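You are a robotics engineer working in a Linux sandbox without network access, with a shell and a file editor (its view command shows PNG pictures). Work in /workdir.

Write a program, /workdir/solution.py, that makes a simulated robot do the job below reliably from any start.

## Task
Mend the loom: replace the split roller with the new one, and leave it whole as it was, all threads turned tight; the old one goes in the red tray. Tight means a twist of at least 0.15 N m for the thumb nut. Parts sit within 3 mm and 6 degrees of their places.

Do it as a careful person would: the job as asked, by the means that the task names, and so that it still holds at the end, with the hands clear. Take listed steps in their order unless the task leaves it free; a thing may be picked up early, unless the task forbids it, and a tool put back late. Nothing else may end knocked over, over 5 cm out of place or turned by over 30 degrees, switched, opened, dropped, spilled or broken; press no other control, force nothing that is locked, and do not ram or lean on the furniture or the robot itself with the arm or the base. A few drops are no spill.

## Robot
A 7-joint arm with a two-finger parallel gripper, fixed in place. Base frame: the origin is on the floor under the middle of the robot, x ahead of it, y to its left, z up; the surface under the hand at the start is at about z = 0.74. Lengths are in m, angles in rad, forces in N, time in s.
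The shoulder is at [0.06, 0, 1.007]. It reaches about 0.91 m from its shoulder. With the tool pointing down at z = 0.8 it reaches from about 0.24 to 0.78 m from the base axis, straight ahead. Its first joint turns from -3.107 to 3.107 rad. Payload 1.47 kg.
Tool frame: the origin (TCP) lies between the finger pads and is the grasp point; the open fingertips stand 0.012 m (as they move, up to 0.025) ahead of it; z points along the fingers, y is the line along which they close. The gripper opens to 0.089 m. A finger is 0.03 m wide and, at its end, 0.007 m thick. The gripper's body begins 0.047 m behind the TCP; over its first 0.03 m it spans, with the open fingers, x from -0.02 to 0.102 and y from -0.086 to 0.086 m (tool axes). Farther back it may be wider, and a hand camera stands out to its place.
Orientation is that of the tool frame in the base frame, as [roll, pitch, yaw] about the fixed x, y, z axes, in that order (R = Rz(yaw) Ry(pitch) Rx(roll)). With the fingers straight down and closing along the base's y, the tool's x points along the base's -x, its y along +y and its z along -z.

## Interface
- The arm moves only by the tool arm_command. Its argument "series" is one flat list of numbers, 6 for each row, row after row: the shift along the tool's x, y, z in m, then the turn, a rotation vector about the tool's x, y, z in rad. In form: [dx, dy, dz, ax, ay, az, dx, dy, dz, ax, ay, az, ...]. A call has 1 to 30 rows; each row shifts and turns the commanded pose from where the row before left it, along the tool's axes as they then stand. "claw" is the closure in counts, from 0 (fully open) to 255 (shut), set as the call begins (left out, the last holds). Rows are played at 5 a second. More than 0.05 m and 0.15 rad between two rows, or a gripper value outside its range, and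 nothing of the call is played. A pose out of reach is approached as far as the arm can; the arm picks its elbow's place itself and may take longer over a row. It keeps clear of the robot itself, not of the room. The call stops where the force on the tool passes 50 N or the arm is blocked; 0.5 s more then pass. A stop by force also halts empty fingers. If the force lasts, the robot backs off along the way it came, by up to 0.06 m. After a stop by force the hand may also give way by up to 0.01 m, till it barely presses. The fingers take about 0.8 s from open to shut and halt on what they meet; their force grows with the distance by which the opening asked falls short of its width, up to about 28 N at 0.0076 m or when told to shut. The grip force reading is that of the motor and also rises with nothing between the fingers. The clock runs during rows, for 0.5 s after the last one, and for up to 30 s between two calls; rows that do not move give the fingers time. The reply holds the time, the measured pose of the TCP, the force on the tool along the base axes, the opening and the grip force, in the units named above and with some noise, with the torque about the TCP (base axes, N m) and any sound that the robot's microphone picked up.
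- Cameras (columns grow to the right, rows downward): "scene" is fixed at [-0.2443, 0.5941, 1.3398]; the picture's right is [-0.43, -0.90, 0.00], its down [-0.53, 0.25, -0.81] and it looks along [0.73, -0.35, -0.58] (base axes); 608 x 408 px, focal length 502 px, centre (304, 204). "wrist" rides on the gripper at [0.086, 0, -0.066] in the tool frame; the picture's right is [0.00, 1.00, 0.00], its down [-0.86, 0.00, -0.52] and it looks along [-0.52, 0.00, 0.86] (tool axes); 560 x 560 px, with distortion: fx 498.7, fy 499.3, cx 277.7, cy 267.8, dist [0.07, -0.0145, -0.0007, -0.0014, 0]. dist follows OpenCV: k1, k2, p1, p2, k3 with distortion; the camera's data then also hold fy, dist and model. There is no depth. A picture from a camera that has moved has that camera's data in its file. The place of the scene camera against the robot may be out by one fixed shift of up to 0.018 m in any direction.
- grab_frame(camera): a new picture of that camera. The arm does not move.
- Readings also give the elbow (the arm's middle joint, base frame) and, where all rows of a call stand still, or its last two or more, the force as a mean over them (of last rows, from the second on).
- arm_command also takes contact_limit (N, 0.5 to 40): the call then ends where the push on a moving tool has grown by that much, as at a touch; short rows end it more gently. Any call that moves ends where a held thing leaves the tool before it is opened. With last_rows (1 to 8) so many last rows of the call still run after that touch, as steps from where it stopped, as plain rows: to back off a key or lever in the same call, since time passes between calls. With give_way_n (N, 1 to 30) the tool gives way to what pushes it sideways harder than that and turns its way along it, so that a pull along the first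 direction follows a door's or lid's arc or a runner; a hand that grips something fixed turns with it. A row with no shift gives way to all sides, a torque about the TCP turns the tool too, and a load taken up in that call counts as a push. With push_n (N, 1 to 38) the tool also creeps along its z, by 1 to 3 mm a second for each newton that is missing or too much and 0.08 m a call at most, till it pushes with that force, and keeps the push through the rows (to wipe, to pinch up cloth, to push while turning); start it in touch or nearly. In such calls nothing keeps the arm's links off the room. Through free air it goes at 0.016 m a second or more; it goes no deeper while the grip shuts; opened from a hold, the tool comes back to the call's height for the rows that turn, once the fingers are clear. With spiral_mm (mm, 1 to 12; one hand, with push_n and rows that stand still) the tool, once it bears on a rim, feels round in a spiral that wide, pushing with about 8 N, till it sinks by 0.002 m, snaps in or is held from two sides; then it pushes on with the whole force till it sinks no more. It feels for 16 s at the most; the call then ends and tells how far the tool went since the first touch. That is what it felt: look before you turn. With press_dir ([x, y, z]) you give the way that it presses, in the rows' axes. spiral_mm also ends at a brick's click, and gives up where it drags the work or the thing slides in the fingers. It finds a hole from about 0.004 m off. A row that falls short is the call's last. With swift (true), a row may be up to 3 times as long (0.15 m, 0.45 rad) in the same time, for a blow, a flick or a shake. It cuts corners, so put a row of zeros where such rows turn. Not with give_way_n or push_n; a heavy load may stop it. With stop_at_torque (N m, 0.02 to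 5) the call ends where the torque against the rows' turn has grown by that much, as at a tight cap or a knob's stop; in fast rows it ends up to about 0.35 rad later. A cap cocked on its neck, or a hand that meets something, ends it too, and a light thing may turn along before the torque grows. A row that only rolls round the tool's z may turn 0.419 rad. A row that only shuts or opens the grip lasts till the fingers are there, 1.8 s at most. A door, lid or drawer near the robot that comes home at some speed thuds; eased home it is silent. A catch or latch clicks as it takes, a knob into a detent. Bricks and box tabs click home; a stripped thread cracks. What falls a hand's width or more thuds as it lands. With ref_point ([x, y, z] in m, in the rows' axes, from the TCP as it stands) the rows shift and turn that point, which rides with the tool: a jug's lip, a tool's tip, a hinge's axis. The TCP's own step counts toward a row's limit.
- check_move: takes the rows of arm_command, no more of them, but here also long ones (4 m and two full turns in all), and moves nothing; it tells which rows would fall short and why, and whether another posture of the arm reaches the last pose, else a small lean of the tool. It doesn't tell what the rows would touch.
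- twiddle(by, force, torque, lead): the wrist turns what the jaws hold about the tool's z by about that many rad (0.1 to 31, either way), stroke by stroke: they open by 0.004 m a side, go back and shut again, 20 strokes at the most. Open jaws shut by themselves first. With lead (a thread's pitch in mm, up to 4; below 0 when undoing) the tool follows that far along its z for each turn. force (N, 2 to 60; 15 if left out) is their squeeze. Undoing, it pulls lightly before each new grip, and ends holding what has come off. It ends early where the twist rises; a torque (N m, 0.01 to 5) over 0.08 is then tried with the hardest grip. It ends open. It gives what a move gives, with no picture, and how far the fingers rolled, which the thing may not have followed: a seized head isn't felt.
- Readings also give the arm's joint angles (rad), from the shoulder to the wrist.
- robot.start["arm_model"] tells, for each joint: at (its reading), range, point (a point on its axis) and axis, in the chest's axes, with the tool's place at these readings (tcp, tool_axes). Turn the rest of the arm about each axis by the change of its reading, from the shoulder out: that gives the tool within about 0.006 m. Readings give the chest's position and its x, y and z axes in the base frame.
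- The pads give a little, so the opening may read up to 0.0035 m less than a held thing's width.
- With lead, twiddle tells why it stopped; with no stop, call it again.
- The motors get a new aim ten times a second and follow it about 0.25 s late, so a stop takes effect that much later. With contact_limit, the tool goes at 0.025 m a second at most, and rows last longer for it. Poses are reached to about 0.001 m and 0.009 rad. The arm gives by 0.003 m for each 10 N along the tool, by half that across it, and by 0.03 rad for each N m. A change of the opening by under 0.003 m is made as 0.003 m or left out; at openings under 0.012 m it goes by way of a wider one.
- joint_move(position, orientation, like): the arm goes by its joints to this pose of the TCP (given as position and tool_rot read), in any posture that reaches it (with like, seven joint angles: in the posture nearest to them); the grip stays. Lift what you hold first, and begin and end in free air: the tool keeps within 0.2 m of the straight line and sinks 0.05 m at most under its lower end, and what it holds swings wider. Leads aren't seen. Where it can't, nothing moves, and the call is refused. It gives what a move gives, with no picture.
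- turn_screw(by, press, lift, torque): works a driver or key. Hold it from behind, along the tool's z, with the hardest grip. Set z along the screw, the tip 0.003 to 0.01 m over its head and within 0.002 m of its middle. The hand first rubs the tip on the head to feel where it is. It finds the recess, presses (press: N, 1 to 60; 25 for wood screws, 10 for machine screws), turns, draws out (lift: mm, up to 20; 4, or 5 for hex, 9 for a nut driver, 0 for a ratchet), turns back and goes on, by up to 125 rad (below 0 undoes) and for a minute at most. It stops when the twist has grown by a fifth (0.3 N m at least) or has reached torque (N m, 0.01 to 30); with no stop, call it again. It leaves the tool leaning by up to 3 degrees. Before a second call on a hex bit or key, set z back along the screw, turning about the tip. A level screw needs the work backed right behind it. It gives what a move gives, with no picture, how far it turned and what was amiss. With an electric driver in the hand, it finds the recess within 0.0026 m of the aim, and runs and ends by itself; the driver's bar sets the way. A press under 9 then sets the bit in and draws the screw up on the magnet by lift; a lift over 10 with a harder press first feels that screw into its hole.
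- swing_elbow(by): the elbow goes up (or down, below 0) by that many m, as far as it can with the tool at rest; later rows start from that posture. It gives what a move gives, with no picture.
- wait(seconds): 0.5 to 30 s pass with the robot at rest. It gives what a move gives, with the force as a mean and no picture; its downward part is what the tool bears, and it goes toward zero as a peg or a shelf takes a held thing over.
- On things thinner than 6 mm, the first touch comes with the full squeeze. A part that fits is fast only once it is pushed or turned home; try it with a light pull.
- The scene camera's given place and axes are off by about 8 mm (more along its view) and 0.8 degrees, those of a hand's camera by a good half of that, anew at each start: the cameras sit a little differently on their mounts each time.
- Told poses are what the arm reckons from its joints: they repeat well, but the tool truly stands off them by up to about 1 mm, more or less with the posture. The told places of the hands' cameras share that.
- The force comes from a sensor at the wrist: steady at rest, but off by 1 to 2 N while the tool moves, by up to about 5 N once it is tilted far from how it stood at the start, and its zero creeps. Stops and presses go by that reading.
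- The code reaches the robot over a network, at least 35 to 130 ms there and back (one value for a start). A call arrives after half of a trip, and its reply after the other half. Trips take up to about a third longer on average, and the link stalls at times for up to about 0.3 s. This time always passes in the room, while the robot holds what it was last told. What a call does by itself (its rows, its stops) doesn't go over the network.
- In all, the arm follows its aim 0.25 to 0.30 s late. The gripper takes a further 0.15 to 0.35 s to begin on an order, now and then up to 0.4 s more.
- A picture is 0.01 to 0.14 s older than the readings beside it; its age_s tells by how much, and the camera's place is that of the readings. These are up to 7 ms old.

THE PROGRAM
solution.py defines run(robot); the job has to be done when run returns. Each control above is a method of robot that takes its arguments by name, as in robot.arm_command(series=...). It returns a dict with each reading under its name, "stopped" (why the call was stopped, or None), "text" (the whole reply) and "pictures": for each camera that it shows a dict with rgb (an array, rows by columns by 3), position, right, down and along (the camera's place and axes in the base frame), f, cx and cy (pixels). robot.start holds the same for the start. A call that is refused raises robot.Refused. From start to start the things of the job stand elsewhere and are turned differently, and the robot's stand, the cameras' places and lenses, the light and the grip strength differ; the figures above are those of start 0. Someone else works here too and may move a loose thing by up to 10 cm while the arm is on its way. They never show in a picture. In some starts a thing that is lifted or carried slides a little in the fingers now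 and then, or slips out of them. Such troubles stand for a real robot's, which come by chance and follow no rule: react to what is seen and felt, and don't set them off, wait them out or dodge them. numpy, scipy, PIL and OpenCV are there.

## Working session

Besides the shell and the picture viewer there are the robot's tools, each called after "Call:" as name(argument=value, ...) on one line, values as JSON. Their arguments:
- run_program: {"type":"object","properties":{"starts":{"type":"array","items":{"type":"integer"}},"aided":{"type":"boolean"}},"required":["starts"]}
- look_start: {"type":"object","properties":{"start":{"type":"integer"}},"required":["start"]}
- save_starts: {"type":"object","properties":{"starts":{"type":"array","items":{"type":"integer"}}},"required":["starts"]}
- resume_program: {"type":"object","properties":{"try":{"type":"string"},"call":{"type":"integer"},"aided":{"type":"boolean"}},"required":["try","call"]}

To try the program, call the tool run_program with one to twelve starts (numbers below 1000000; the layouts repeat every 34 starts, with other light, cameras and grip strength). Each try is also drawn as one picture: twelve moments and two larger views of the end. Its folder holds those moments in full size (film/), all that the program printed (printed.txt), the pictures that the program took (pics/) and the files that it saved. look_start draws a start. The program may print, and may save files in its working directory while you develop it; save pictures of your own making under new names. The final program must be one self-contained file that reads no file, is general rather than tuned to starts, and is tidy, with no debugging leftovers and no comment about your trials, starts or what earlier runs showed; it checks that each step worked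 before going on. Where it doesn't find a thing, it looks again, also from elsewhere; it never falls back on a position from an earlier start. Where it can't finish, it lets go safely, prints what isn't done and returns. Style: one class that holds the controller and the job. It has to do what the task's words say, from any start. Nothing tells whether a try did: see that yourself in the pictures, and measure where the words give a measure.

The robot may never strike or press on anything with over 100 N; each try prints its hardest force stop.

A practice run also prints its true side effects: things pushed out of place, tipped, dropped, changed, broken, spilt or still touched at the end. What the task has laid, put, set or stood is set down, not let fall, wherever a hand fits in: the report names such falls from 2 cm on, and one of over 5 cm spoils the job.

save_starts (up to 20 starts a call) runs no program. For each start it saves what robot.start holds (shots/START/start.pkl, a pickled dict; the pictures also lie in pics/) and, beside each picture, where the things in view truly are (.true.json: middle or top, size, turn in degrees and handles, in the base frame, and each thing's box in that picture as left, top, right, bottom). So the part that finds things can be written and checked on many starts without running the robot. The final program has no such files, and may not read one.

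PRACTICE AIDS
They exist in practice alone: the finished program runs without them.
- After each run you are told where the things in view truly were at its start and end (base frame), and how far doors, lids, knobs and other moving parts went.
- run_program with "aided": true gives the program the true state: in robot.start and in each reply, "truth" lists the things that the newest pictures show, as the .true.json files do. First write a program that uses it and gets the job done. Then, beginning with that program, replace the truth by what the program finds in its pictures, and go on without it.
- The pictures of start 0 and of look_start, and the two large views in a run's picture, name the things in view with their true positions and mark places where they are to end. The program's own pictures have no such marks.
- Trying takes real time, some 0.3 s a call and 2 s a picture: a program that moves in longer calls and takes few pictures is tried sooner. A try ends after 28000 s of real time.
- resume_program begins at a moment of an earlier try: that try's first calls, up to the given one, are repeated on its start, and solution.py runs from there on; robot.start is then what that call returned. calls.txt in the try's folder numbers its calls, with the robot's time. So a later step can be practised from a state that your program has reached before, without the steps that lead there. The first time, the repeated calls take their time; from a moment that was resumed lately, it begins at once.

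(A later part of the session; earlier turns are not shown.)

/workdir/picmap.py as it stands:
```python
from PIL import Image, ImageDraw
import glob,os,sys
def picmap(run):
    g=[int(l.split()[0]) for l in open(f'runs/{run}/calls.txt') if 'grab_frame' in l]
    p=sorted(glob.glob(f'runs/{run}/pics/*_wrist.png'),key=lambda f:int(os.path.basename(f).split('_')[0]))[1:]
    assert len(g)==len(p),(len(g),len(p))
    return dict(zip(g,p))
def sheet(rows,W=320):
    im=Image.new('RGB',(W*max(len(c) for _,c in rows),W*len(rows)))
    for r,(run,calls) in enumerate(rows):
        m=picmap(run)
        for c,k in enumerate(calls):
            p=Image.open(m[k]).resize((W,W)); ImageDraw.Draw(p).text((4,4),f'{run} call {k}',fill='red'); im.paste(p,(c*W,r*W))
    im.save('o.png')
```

Call:
run_program(starts=[256,257,258,259,260,261,262,263,264,265,266])

```text
start 256: the program ran to its end; ended at 918 s after 486 calls; force stops 0; side effects: none; picture: runs/070_start256/film.png
truly, at the start (base frame, m): roller middle [0.364, 0.605, 0.793], turned 45.0 degrees; spring bar middle [0.383, 0.586, 0.823], turned -45.0 degrees; roller middle [0.302, 0.759, 0.766], turned 114.0 degrees; spring bar middle [0.515, 0.453, 0.823], turned -45.0 degrees; thumb nut middle [0.344, 0.547, 0.834], turned -45.0 degrees; thumb nut middle [0.421, 0.625, 0.834], turned -45.0 degrees; thumb nut middle [0.477, 0.414, 0.834], turned -45.0 degrees; thumb nut middle [0.554, 0.492, 0.834], turned -45.0 degrees; split roller middle [0.534, 0.435, 0.793], turned 45.0 degrees; scrap tray top [0.643, 0.318, 0.756], turned -45.0 degrees; green project board middle [0.438, 0.481, 0.748], turned -45.0 degrees; loom frame middle [0.449, 0.52, 0.793], turned -45.0 degrees; red tray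 middle [0.643, 0.318, 0.763], turned -45.0 degrees
truly, at the end (base frame, m): roller middle [0.363, 0.607, 0.793], turned 46.0 degrees; spring bar middle [0.382, 0.588, 0.823], turned -44.0 degrees; roller middle [0.537, 0.44, 0.793], turned 46.0 degrees; spring bar middle [0.517, 0.458, 0.823], turned -44.0 degrees; thumb nut middle [0.344, 0.549, 0.834], turned -67.0 degrees; thumb nut middle [0.421, 0.628, 0.834], turned -69.0 degrees; thumb nut middle [0.479, 0.418, 0.834], turned 174.0 degrees; thumb nut middle [0.555, 0.496, 0.834], turned 165.0 degrees; split roller middle [0.644, 0.319, 0.77], turned 45.0 degrees; scrap tray top [0.643, 0.318, 0.756], turned -45.0 degrees; loom frame middle [0.45, 0.523, 0.793], turned -44.0 degrees; green project board middle [0.438, 0.481, 0.748], turned -45.0 degrees; red tray middle [0.643, 0.318, 0.763], turned -45.0 degrees; leaflet middle [0.695, 0.683, 0.873], turned -42.0 degrees
Trying again: the thumb nut slipped out of the fingers.
Trying again: the fingers did not close on the thumb nut.
A thumb nut is tight at 0.25 N m.
A thumb nut is tight at 0.30 N m.
A thumb nut is tight at 0.27 N m.
A thumb nut is tight at 0.27 N m.
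The loom is mended.

start 257: the program ran to its end; ended at 740 s after 438 calls; force stops 0; side effects: none; picture: runs/070_start257/film.png
truly, at the start (base frame, m): roller middle [0.364, 0.463, 0.793], turned 45.0 degrees; spring bar middle [0.383, 0.445, 0.823], turned -45.0 degrees; roller middle [0.236, 0.433, 0.766], turned 134.0 degrees; spring bar middle [0.515, 0.312, 0.823], turned -45.0 degrees; thumb nut middle [0.344, 0.406, 0.834], turned -45.0 degrees; thumb nut middle [0.421, 0.484, 0.834], turned -45.0 degrees; thumb nut middle [0.477, 0.273, 0.834], turned -45.0 degrees; thumb nut middle [0.554, 0.351, 0.834], turned -45.0 degrees; split roller middle [0.534, 0.294, 0.793], turned 45.0 degrees; scrap tray top [0.643, 0.177, 0.756], turned -45.0 degrees; loom frame middle [0.449, 0.378, 0.793], turned -45.0 degrees; green project board middle [0.438, 0.339, 0.748], turned -45.0 degrees; red tray middle [0.643, 0.177, 0.763], turned -45.0 degrees
truly, at the end (base frame, m): roller middle [0.366, 0.463, 0.793], turned 45.0 degrees; spring bar middle [0.385, 0.444, 0.823], turned -45.0 degrees; roller middle [0.538, 0.294, 0.793], turned 45.0 degrees; spring bar middle [0.519, 0.312, 0.823], turned -45.0 degrees; thumb nut middle [0.346, 0.405, 0.834], turned -67.0 degrees; thumb nut middle [0.424, 0.483, 0.834], turned -66.0 degrees; thumb nut middle [0.48, 0.273, 0.834], turned 136.0 degrees; thumb nut middle [0.558, 0.351, 0.834], turned -36.0 degrees; split roller middle [0.645, 0.177, 0.77], turned 45.0 degrees; scrap tray top [0.644, 0.177, 0.756], turned -45.0 degrees; loom frame middle [0.452, 0.378, 0.793], turned -45.0 degrees; green project board middle [0.439, 0.339, 0.748], turned -45.0 degrees; red tray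 middle [0.644, 0.177, 0.763], turned -45.0 degrees; leaflet middle [0.762, 0.512, 0.873], turned -29.0 degrees
A thumb nut is tight at 0.29 N m.
A thumb nut is tight at 0.29 N m.
A thumb nut is tight at 0.26 N m.
A thumb nut is tight at 0.30 N m.
The loom is mended.

start 258: the program ran to its end; ended at 722 s after 422 calls; force stops 0; side effects: none; picture: runs/070_start258/film.png
truly, at the start (base frame, m): roller middle [0.329, 0.499, 0.793], turned 45.0 degrees; spring bar middle [0.347, 0.48, 0.823], turned -45.0 degrees; roller middle [0.192, 0.52, 0.766], turned 116.0 degrees; spring bar middle [0.48, 0.347, 0.823], turned -45.0 degrees; thumb nut middle [0.308, 0.441, 0.834], turned -45.0 degrees; thumb nut middle [0.386, 0.519, 0.834], turned -45.0 degrees; thumb nut middle [0.441, 0.308, 0.834], turned -45.0 degrees; thumb nut middle [0.519, 0.386, 0.834], turned -45.0 degrees; split roller middle [0.498, 0.329, 0.793], turned 45.0 degrees; scrap tray top [0.608, 0.212, 0.756], turned -45.0 degrees; red tray middle [0.608, 0.212, 0.763], turned -45.0 degrees; green project board middle [0.403, 0.375, 0.748], turned -45.0 degrees; loom frame middle [0.414, 0.414, 0.793], turned -45.0 degrees
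truly, at the end (base frame, m): roller middle [0.325, 0.501, 0.793], turned 45.0 degrees; spring bar middle [0.343, 0.483, 0.823], turned -45.0 degrees; roller middle [0.493, 0.33, 0.793], turned 45.0 degrees; spring bar middle [0.475, 0.349, 0.823], turned -45.0 degrees; thumb nut middle [0.304, 0.444, 0.834], turned -70.0 degrees; thumb nut middle [0.382, 0.522, 0.834], turned -67.0 degrees; thumb nut middle [0.436, 0.311, 0.834], turned -66.0 degrees; thumb nut middle [0.515, 0.388, 0.834], turned 160.0 degrees; split roller middle [0.607, 0.213, 0.77], turned 45.0 degrees; scrap tray top [0.608, 0.213, 0.756], turned -45.0 degrees; loom frame middle [0.409, 0.416, 0.793], turned -45.0 degrees; green project board middle [0.403, 0.375, 0.748], turned -45.0 degrees; red tray middle [0.608, 0.213, 0.763], turned -45.0 degrees; leaflet middle [0.679, 0.563, 0.873], turned -61.0 degrees
A thumb nut is tight at 0.34 N m.
A thumb nut is tight at 0.27 N m.
A thumb nut is tight at 0.37 N m.
A thumb nut is tight at 0.28 N m.
The loom is mended.

start 259: the program ran to its end; ended at 782 s after 462 calls; force stops 0; side effects: none; picture: runs/070_start259/film.png
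truly, at the start (base frame, m): roller middle [0.258, 0.499, 0.793], turned 45.0 degrees; spring bar middle [0.277, 0.48, 0.823], turned -45.0 degrees; roller middle [0.094, 0.537, 0.766], turned -29.0 degrees; spring bar middle [0.409, 0.347, 0.823], turned -45.0 degrees; thumb nut middle [0.238, 0.441, 0.834], turned -45.0 degrees; thumb nut middle [0.315, 0.519, 0.834], turned -45.0 degrees; thumb nut middle [0.371, 0.308, 0.834], turned -45.0 degrees; thumb nut middle [0.448, 0.386, 0.834], turned -45.0 degrees; split roller middle [0.428, 0.329, 0.793], turned 45.0 degrees; scrap tray top [0.537, 0.212, 0.756], turned -45.0 degrees; loom frame middle [0.343, 0.414, 0.793], turned -45.0 degrees; green project board middle [0.332, 0.375, 0.748], turned -45.0 degrees
truly, at the end (base frame, m): roller middle [0.256, 0.502, 0.793], turned 45.0 degrees; spring bar middle [0.274, 0.483, 0.823], turned -45.0 degrees; roller middle [0.427, 0.333, 0.793], turned -135.0 degrees; spring bar middle [0.408, 0.352, 0.823], turned -45.0 degrees; thumb nut middle [0.236, 0.444, 0.834], turned -66.0 degrees; thumb nut middle [0.313, 0.522, 0.834], turned -67.0 degrees; thumb nut middle [0.369, 0.312, 0.834], turned 162.0 degrees; thumb nut middle [0.447, 0.39, 0.834], turned 134.0 degrees; split roller middle [0.536, 0.214, 0.77], turned 45.0 degrees; scrap tray top [0.537, 0.213, 0.756], turned -45.0 degrees; loom frame middle [0.341, 0.417, 0.793], turned -45.0 degrees; green project board middle [0.332, 0.375, 0.748], turned -45.0 degrees; red tray middle [0.537, 0.213, 0.763], turned -45.0 degrees; leaflet middle [0.665, 0.524, 0.873], turned -55.0 degrees
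A thumb nut is tight at 0.30 N m.
A thumb nut is tight at 0.34 N m.
A thumb nut is tight at 0.28 N m.
A thumb nut is tight at 0.31 N m.
The loom is mended.

start 260: the program ran to its end; ended at 954 s after 517 calls; force stops 0; side effects: none; picture: runs/070_start260/film.png
truly, at the start (base frame, m): roller middle [0.435, 0.534, 0.793], turned 45.0 degrees; spring bar middle [0.453, 0.515, 0.823], turned -45.0 degrees; roller middle [0.281, 0.657, 0.766], turned -79.0 degrees; spring bar middle [0.586, 0.383, 0.823], turned -45.0 degrees; thumb nut middle [0.414, 0.477, 0.834], turned -45.0 degrees; thumb nut middle [0.492, 0.554, 0.834], turned -45.0 degrees; thumb nut middle [0.547, 0.344, 0.834], turned -45.0 degrees; thumb nut middle [0.625, 0.421, 0.834], turned -45.0 degrees; split roller middle [0.604, 0.364, 0.793], turned 45.0 degrees; scrap tray top [0.714, 0.247, 0.756], turned -45.0 degrees; green project board middle [0.509, 0.41, 0.748], turned -45.0 degrees; loom frame middle [0.52, 0.449, 0.793], turned -45.0 degrees; red tray middle [0.714, 0.247, 0.763], turned -45.0 degrees
truly, at the end (base frame, m): roller middle [0.434, 0.536, 0.793], turned 45.0 degrees; spring bar middle [0.452, 0.518, 0.823], turned -44.0 degrees; roller middle [0.605, 0.368, 0.793], turned -135.0 degrees; spring bar middle [0.586, 0.387, 0.823], turned -44.0 degrees; thumb nut middle [0.414, 0.479, 0.834], turned -66.0 degrees; thumb nut middle [0.491, 0.557, 0.834], turned -67.0 degrees; thumb nut middle [0.548, 0.347, 0.834], turned 165.0 degrees; thumb nut middle [0.625, 0.425, 0.834], turned 61.0 degrees; split roller middle [0.713, 0.249, 0.77], turned 45.0 degrees; loom frame middle [0.519, 0.452, 0.793], turned -44.0 degrees; green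 project board middle [0.509, 0.411, 0.748], turned -45.0 degrees; red tray middle [0.714, 0.248, 0.763], turned -45.0 degrees; leaflet middle [0.822, 0.565, 0.873], turned -57.0 degrees
A thumb nut is tight at 0.28 N m.
A thumb nut is tight at 0.28 N m.
A thumb nut is tight at 0.34 N m.
A thumb nut is tight at 0.26 N m.
The loom is mended.

start 261: the program ran to its end; ended at 806 s after 440 calls; force stops 0; side effects: none; picture: runs/070_start261/film.png
truly, at the start (base frame, m): roller middle [0.364, 0.534, 0.793], turned 45.0 degrees; spring bar middle [0.383, 0.515, 0.823], turned -45.0 degrees; roller middle [0.33, 0.695, 0.766], turned -114.0 degrees; spring bar middle [0.515, 0.383, 0.823], turned -45.0 degrees; thumb nut middle [0.344, 0.477, 0.834], turned -45.0 degrees; thumb nut middle [0.421, 0.554, 0.834], turned -45.0 degrees; thumb nut middle [0.477, 0.344, 0.834], turned -45.0 degrees; thumb nut middle [0.554, 0.421, 0.834], turned -45.0 degrees; split roller middle [0.534, 0.364, 0.793], turned 45.0 degrees; scrap tray top [0.643, 0.247, 0.756], turned -45.0 degrees; loom frame middle [0.449, 0.449, 0.793], turned -45.0 degrees; green project board middle [0.438, 0.41, 0.748], turned -45.0 degrees
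truly, at the end (base frame, m): spring bar middle [0.385, 0.514, 0.823], turned -45.0 degrees; roller middle [0.537, 0.363, 0.793], turned -135.0 degrees; spring bar middle [0.52, 0.382, 0.823], turned -45.0 degrees; thumb nut middle [0.347, 0.475, 0.834], turned -66.0 degrees; thumb nut middle [0.48, 0.343, 0.834], turned 15.0 degrees; thumb nut middle [0.557, 0.421, 0.834], turned -64.0 degrees; split roller middle [0.645, 0.248, 0.77], turned 45.0 degrees; scrap tray top [0.644, 0.248, 0.756], turned -45.0 degrees; loom frame middle [0.452, 0.448, 0.793], turned -45.0 degrees; green project board middle [0.439, 0.41, 0.748], turned -45.0 degrees; leaflet middle [0.711, 0.523, 0.873], turned -45.0 degrees; red tray middle [0.644, 0.248, 0.763], turned -45.0 degrees
A thumb nut is tight at 0.27 N m.
Trying again: the thumb nut slipped out of the fingers.
A thumb nut is tight at 0.24 N m.
A thumb nut is tight at 0.33 N m.
A thumb nut is tight at 0.27 N m.
The loom is mended.

start 262: the program ran to its end; ended at 883 s after 471 calls; force stops 0; side effects: none; picture: runs/070_start262/film.png
truly, at the start (base frame, m): roller middle [0.399, 0.499, 0.793], turned 45.0 degrees; spring bar middle [0.418, 0.48, 0.823], turned -45.0 degrees; roller middle [0.338, 0.664, 0.766], turned -118.0 degrees; spring bar middle [0.551, 0.347, 0.823], turned -45.0 degrees; thumb nut middle [0.379, 0.441, 0.834], turned -45.0 degrees; thumb nut middle [0.457, 0.519, 0.834], turned -45.0 degrees; thumb nut middle [0.512, 0.308, 0.834], turned -45.0 degrees; thumb nut middle [0.59, 0.386, 0.834], turned -45.0 degrees; split roller middle [0.569, 0.329, 0.793], turned 45.0 degrees; scrap tray top [0.679, 0.212, 0.756], turned -45.0 degrees; red tray middle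 [0.679, 0.212, 0.763], turned -45.0 degrees
truly, at the end (base frame, m): roller middle [0.399, 0.497, 0.793], turned 44.0 degrees; spring bar middle [0.417, 0.478, 0.823], turned -46.0 degrees; roller middle [0.565, 0.323, 0.793], turned -136.0 degrees; spring bar middle [0.547, 0.342, 0.823], turned -46.0 degrees; thumb nut middle [0.377, 0.44, 0.834], turned -68.0 degrees; thumb nut middle [0.456, 0.516, 0.834], turned -70.0 degrees; thumb nut middle [0.508, 0.305, 0.834], turned 164.0 degrees; thumb nut middle [0.587, 0.381, 0.834], turned 163.0 degrees; split roller middle [0.678, 0.212, 0.77], turned 45.0 degrees; scrap tray top [0.679, 0.212, 0.756], turned -45.0 degrees; loom frame middle [0.482, 0.411, 0.793], turned -46.0 degrees; green project board middle [0.474, 0.375, 0.748], turned -45.0 degrees; red tray middle [0.679, 0.212, 0.763], turned -45.0 degrees; leaflet middle [0.782, 0.565, 0.873], turned -49.0 degrees
Trying again: the fingers did not close on the new roller.
Trying again: the new roller slipped out of the fingers.
A thumb nut is tight at 0.31 N m.
A thumb nut is tight at 0.28 N m.
A thumb nut is tight at 0.27 N m.
A thumb nut is tight at 0.33 N m.
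The loom is mended.

start 263: the program ran to its end; ended at 780 s after 436 calls; force stops 0; side effects: none; picture: runs/070_start263/film.png
truly, at the start (base frame, m): roller middle [0.364, 0.463, 0.793], turned 45.0 degrees; spring bar middle [0.383, 0.445, 0.823], turned -45.0 degrees; roller middle [0.552, 0.557, 0.754], turned -43.0 degrees; spring bar middle [0.515, 0.312, 0.823], turned -45.0 degrees; thumb nut middle [0.344, 0.406, 0.834], turned -45.0 degrees; thumb nut middle [0.421, 0.484, 0.834], turned -45.0 degrees; thumb nut middle [0.477, 0.273, 0.834], turned -45.0 degrees; thumb nut middle [0.554, 0.351, 0.834], turned -45.0 degrees; split roller middle [0.534, 0.293, 0.793], turned 45.0 degrees; scrap tray top [0.643, 0.177, 0.756], turned -45.0 degrees; green project board middle [0.438, 0.339, 0.748], turned -45.0 degrees; loom frame middle [0.449, 0.378, 0.793], turned -45.0 degrees; red tray middle [0.643, 0.177, 0.763], turned -45.0 degrees
truly, at the end (base frame, m): roller middle [0.367, 0.461, 0.793], turned 44.0 degrees; spring bar middle [0.385, 0.442, 0.823], turned -46.0 degrees; roller middle [0.535, 0.289, 0.793], turned -136.0 degrees; spring bar middle [0.517, 0.306, 0.823], turned -46.0 degrees; thumb nut middle [0.346, 0.403, 0.834], turned -68.0 degrees; thumb nut middle [0.425, 0.48, 0.834], turned -66.0 degrees; thumb nut middle [0.477, 0.269, 0.834], turned -136.0 degrees; thumb nut middle [0.556, 0.346, 0.834], turned 168.0 degrees; split roller middle [0.644, 0.176, 0.77], turned 45.0 degrees; scrap tray top [0.644, 0.177, 0.756], turned -45.0 degrees; loom frame middle [0.451, 0.375, 0.793], turned -46.0 degrees; green project board middle [0.439, 0.339, 0.748], turned -45.0 degrees; red tray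 middle [0.644, 0.177, 0.763], turned -45.0 degrees; leaflet middle [0.704, 0.556, 0.873], turned -48.0 degrees
A thumb nut is tight at 0.27 N m.
A thumb nut is tight at 0.39 N m.
A thumb nut is tight at 0.29 N m.
A thumb nut is tight at 0.28 N m.
The loom is mended.

start 264: the program ran to its end; ended at 709 s after 406 calls; force stops 0; side effects: none; picture: runs/070_start264/film.png
truly, at the start (base frame, m): roller middle [0.364, 0.534, 0.793], turned 45.0 degrees; spring bar middle [0.383, 0.515, 0.823], turned -45.0 degrees; roller middle [0.303, 0.689, 0.766], turned 54.0 degrees; spring bar middle [0.515, 0.383, 0.823], turned -45.0 degrees; thumb nut middle [0.344, 0.477, 0.834], turned -45.0 degrees; thumb nut middle [0.421, 0.554, 0.834], turned -45.0 degrees; thumb nut middle [0.477, 0.344, 0.834], turned -45.0 degrees; thumb nut middle [0.554, 0.421, 0.834], turned -45.0 degrees; split roller middle [0.534, 0.364, 0.793], turned 45.0 degrees; scrap tray top [0.643, 0.247, 0.756], turned -45.0 degrees; green project board middle [0.438, 0.41, 0.748], turned -45.0 degrees; loom frame middle [0.449, 0.449, 0.793], turned -45.0 degrees
truly, at the end (base frame, m): roller middle [0.362, 0.535, 0.793], turned 45.0 degrees; spring bar middle [0.381, 0.517, 0.823], turned -45.0 degrees; roller middle [0.532, 0.366, 0.793], turned 45.0 degrees; spring bar middle [0.513, 0.385, 0.823], turned -45.0 degrees; thumb nut middle [0.342, 0.478, 0.834], turned -66.0 degrees; thumb nut middle [0.42, 0.556, 0.834], turned -68.0 degrees; thumb nut middle [0.475, 0.345, 0.834], turned -65.0 degrees; thumb nut middle [0.553, 0.423, 0.834], turned -65.0 degrees; split roller middle [0.643, 0.248, 0.77], turned 45.0 degrees; loom frame middle [0.448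, 0.45, 0.793], turned -45.0 degrees; green project board middle [0.438, 0.41, 0.748], turned -45.0 degrees; red tray middle [0.643, 0.248, 0.763], turned -45.0 degrees; leaflet middle [0.758, 0.584, 0.873], turned -52.0 degrees
A thumb nut is tight at 0.29 N m.
A thumb nut is tight at 0.30 N m.
A thumb nut is tight at 0.29 N m.
A thumb nut is tight at 0.31 N m.
The loom is mended.

start 265: the program ran to its end; ended at 904 s after 474 calls; force stops 0; side effects: none; picture: runs/070_start265/film.png
truly, at the start (base frame, m): roller middle [0.293, 0.534, 0.793], turned 45.0 degrees; spring bar middle [0.312, 0.515, 0.823], turned -45.0 degrees; roller middle [0.2, 0.667, 0.766], turned -32.0 degrees; spring bar middle [0.445, 0.383, 0.823], turned -45.0 degrees; thumb nut middle [0.273, 0.477, 0.834], turned -45.0 degrees; thumb nut middle [0.351, 0.554, 0.834], turned -45.0 degrees; thumb nut middle [0.406, 0.344, 0.834], turned -45.0 degrees; thumb nut middle [0.484, 0.421, 0.834], turned -45.0 degrees; split roller middle [0.463, 0.364, 0.793], turned 45.0 degrees; scrap tray top [0.573, 0.247, 0.756], turned -45.0 degrees; loom frame middle [0.378, 0.449, 0.793], turned -45.0 degrees; green project board middle [0.368, 0.41, 0.748], turned -45.0 degrees; red tray middle [0.573, 0.247, 0.763], turned -45.0 degrees; leaflet middle [0.579, 0.655, 0.873], turned -55.0 degrees
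truly, at the end (base frame, m): roller middle [0.295, 0.535, 0.793], turned 45.0 degrees; spring bar middle [0.314, 0.516, 0.823], turned -45.0 degrees; roller middle [0.467, 0.366, 0.793], turned -135.0 degrees; spring bar middle [0.448, 0.385, 0.823], turned -44.0 degrees; thumb nut middle [0.276, 0.477, 0.834], turned -64.0 degrees; thumb nut middle [0.353, 0.555, 0.834], turned -67.0 degrees; thumb nut middle [0.409, 0.345, 0.834], turned -135.0 degrees; thumb nut middle [0.487, 0.423, 0.834], turned 164.0 degrees; split roller middle [0.572, 0.248, 0.77], turned 45.0 degrees; scrap tray top [0.573, 0.248, 0.756], turned -45.0 degrees; loom frame middle [0.381, 0.45, 0.793], turned -45.0 degrees; green project board middle [0.368, 0.41, 0.748], turned -45.0 degrees; red tray middle [0.573, 0.248, 0.763], turned -45.0 degrees; leaflet middle [0.579, 0.655, 0.873], turned -55.0 degrees
Trying again: the thumb nut slipped out of the fingers.
A thumb nut is tight at 0.32 N m.
A thumb nut is tight at 0.29 N m.
A thumb nut is tight at 0.27 N m.
A thumb nut is tight at 0.29 N m.
The loom is mended.

start 266: the program ran to its end; ended at 778 s after 448 calls; force stops 0; side effects: none; picture: runs/070_start266/film.png
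truly, at the start (base frame, m): roller middle [0.293, 0.534, 0.793], turned 45.0 degrees; spring bar middle [0.312, 0.516, 0.823], turned -45.0 degrees; roller middle [0.13, 0.525, 0.766], turned -6.0 degrees; spring bar middle [0.445, 0.383, 0.823], turned -45.0 degrees; thumb nut middle [0.273, 0.477, 0.834], turned -45.0 degrees; thumb nut middle [0.351, 0.554, 0.834], turned -45.0 degrees; thumb nut middle [0.406, 0.344, 0.834], turned -45.0 degrees; thumb nut middle [0.484, 0.421, 0.834], turned -45.0 degrees; split roller middle [0.463, 0.364, 0.793], turned 45.0 degrees; scrap tray top [0.573, 0.247, 0.756], turned -45.0 degrees; red tray middle [0.573, 0.247, 0.763], turned -45.0 degrees; green project board middle [0.368, 0.41, 0.748], turned -45.0 degrees; loom frame middle [0.378, 0.449, 0.793], turned -45.0 degrees
truly, at the end (base frame, m): roller middle [0.294, 0.535, 0.793], turned 45.0 degrees; spring bar middle [0.313, 0.516, 0.823], turned -45.0 degrees; roller middle [0.466, 0.367, 0.793], turned 45.0 degrees; spring bar middle [0.446, 0.385, 0.823], turned -45.0 degrees; thumb nut middle [0.274, 0.477, 0.834], turned -68.0 degrees; thumb nut middle [0.352, 0.555, 0.834], turned -68.0 degrees; thumb nut middle [0.408, 0.345, 0.834], turned 163.0 degrees; thumb nut middle [0.485, 0.423, 0.834], turned 31.0 degrees; split roller middle [0.573, 0.249, 0.77], turned 45.0 degrees; scrap tray top [0.573, 0.248, 0.756], turned -45.0 degrees; loom frame middle [0.38, 0.45, 0.793], turned -45.0 degrees; green project board middle [0.368, 0.41, 0.748], turned -45.0 degrees; red tray middle [0.573, 0.248, 0.763], turned -45.0 degrees; leaflet middle [0.621, 0.61, 0.873], turned -48.0 degrees
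Trying again: the thumb nut slipped out of the fingers.
A thumb nut is tight at 0.27 N m.
A thumb nut is tight at 0.29 N m.
A thumb nut is tight at 0.31 N m.
A thumb nut is tight at 0.28 N m.
The loom is mended.
```

```bash
cd /workdir && python -c "
import picmap
rows=[]
for r in ('069_start249','069_start250','070_start261'):
    k=sorted(picmap.picmap(r)); rows.append((r,[k[i] for i in (-6,-4,-3,-1)]))
picmap.sheet(rows,W=300)
"; cmp solution.py runs/070_start266/solution.py && cmp solution.py runs/068_start233/solution.py && echo same file
cat runs/0{68,69,70}_start*/printed.txt | grep Trying | sort | uniq -c
echo slips in: $(grep -l slipped runs/0{68,69,70}_start*/printed.txt | wc -l)
echo no-close/moved in: $(grep -l -E 'did not close|not where' runs/0{68,69,70}_start*/printed.txt | wc -l)
cat runs/0{68,69,70}_start*/printed.txt | grep -o '0\.[0-9]* N' | sort | sed -n '1p;$p'; cat runs/0{68,69,70}_start*/printed.txt | grep -c tight; cat runs/0{68,69,70}_start*/printed.txt | grep -c mended
```

```text
same file
      1 Trying again: the fingers did not close on the new roller.
      4 Trying again: the fingers did not close on the thumb nut.
      2 Trying again: the new roller slipped out of the fingers.
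      4 Trying again: the spring bar slipped out of the fingers.
      1 Trying again: the thumb nut is not where it was.
     11 Trying again: the thumb nut slipped out of the fingers.
slips in: 13
no-close/moved in: 6
0.24 N
0.40 N
136
34
```

View /workdir/o.png

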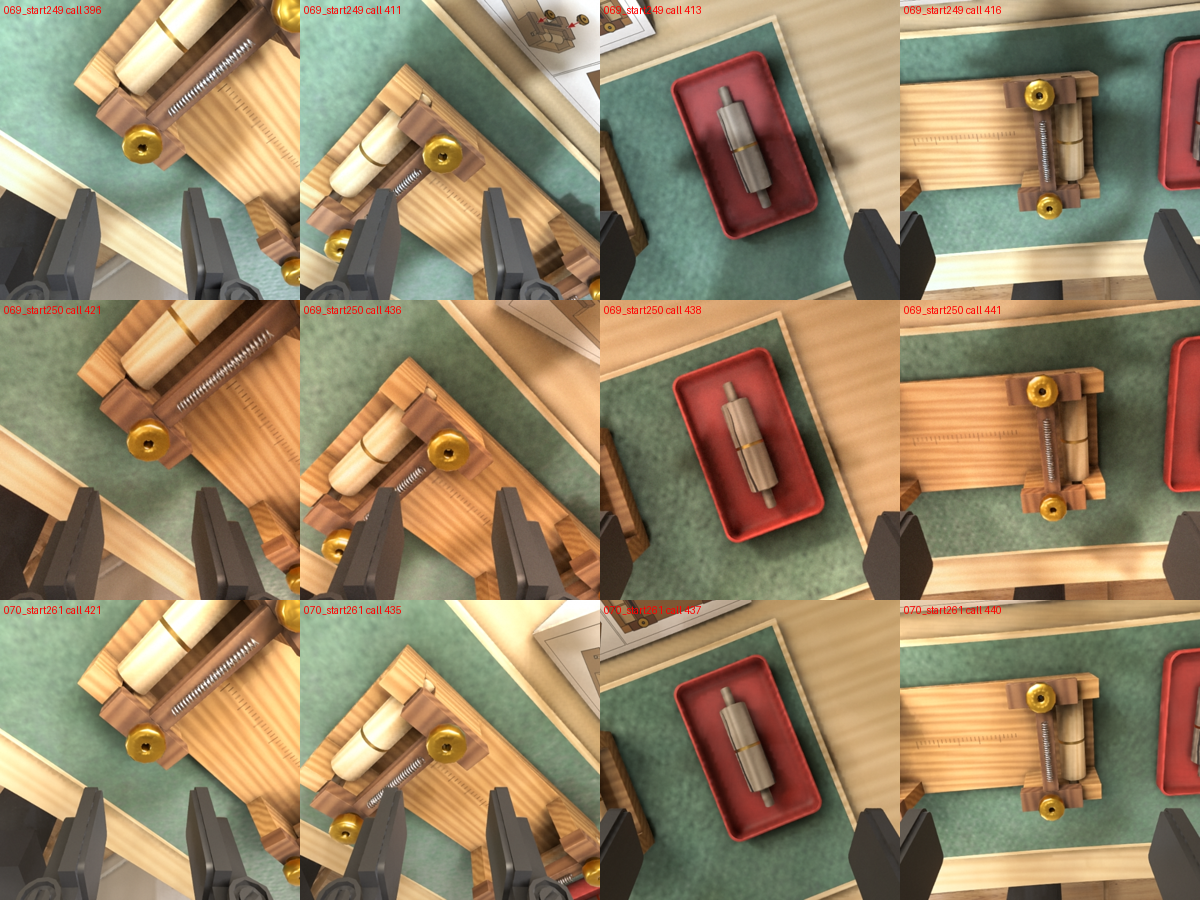

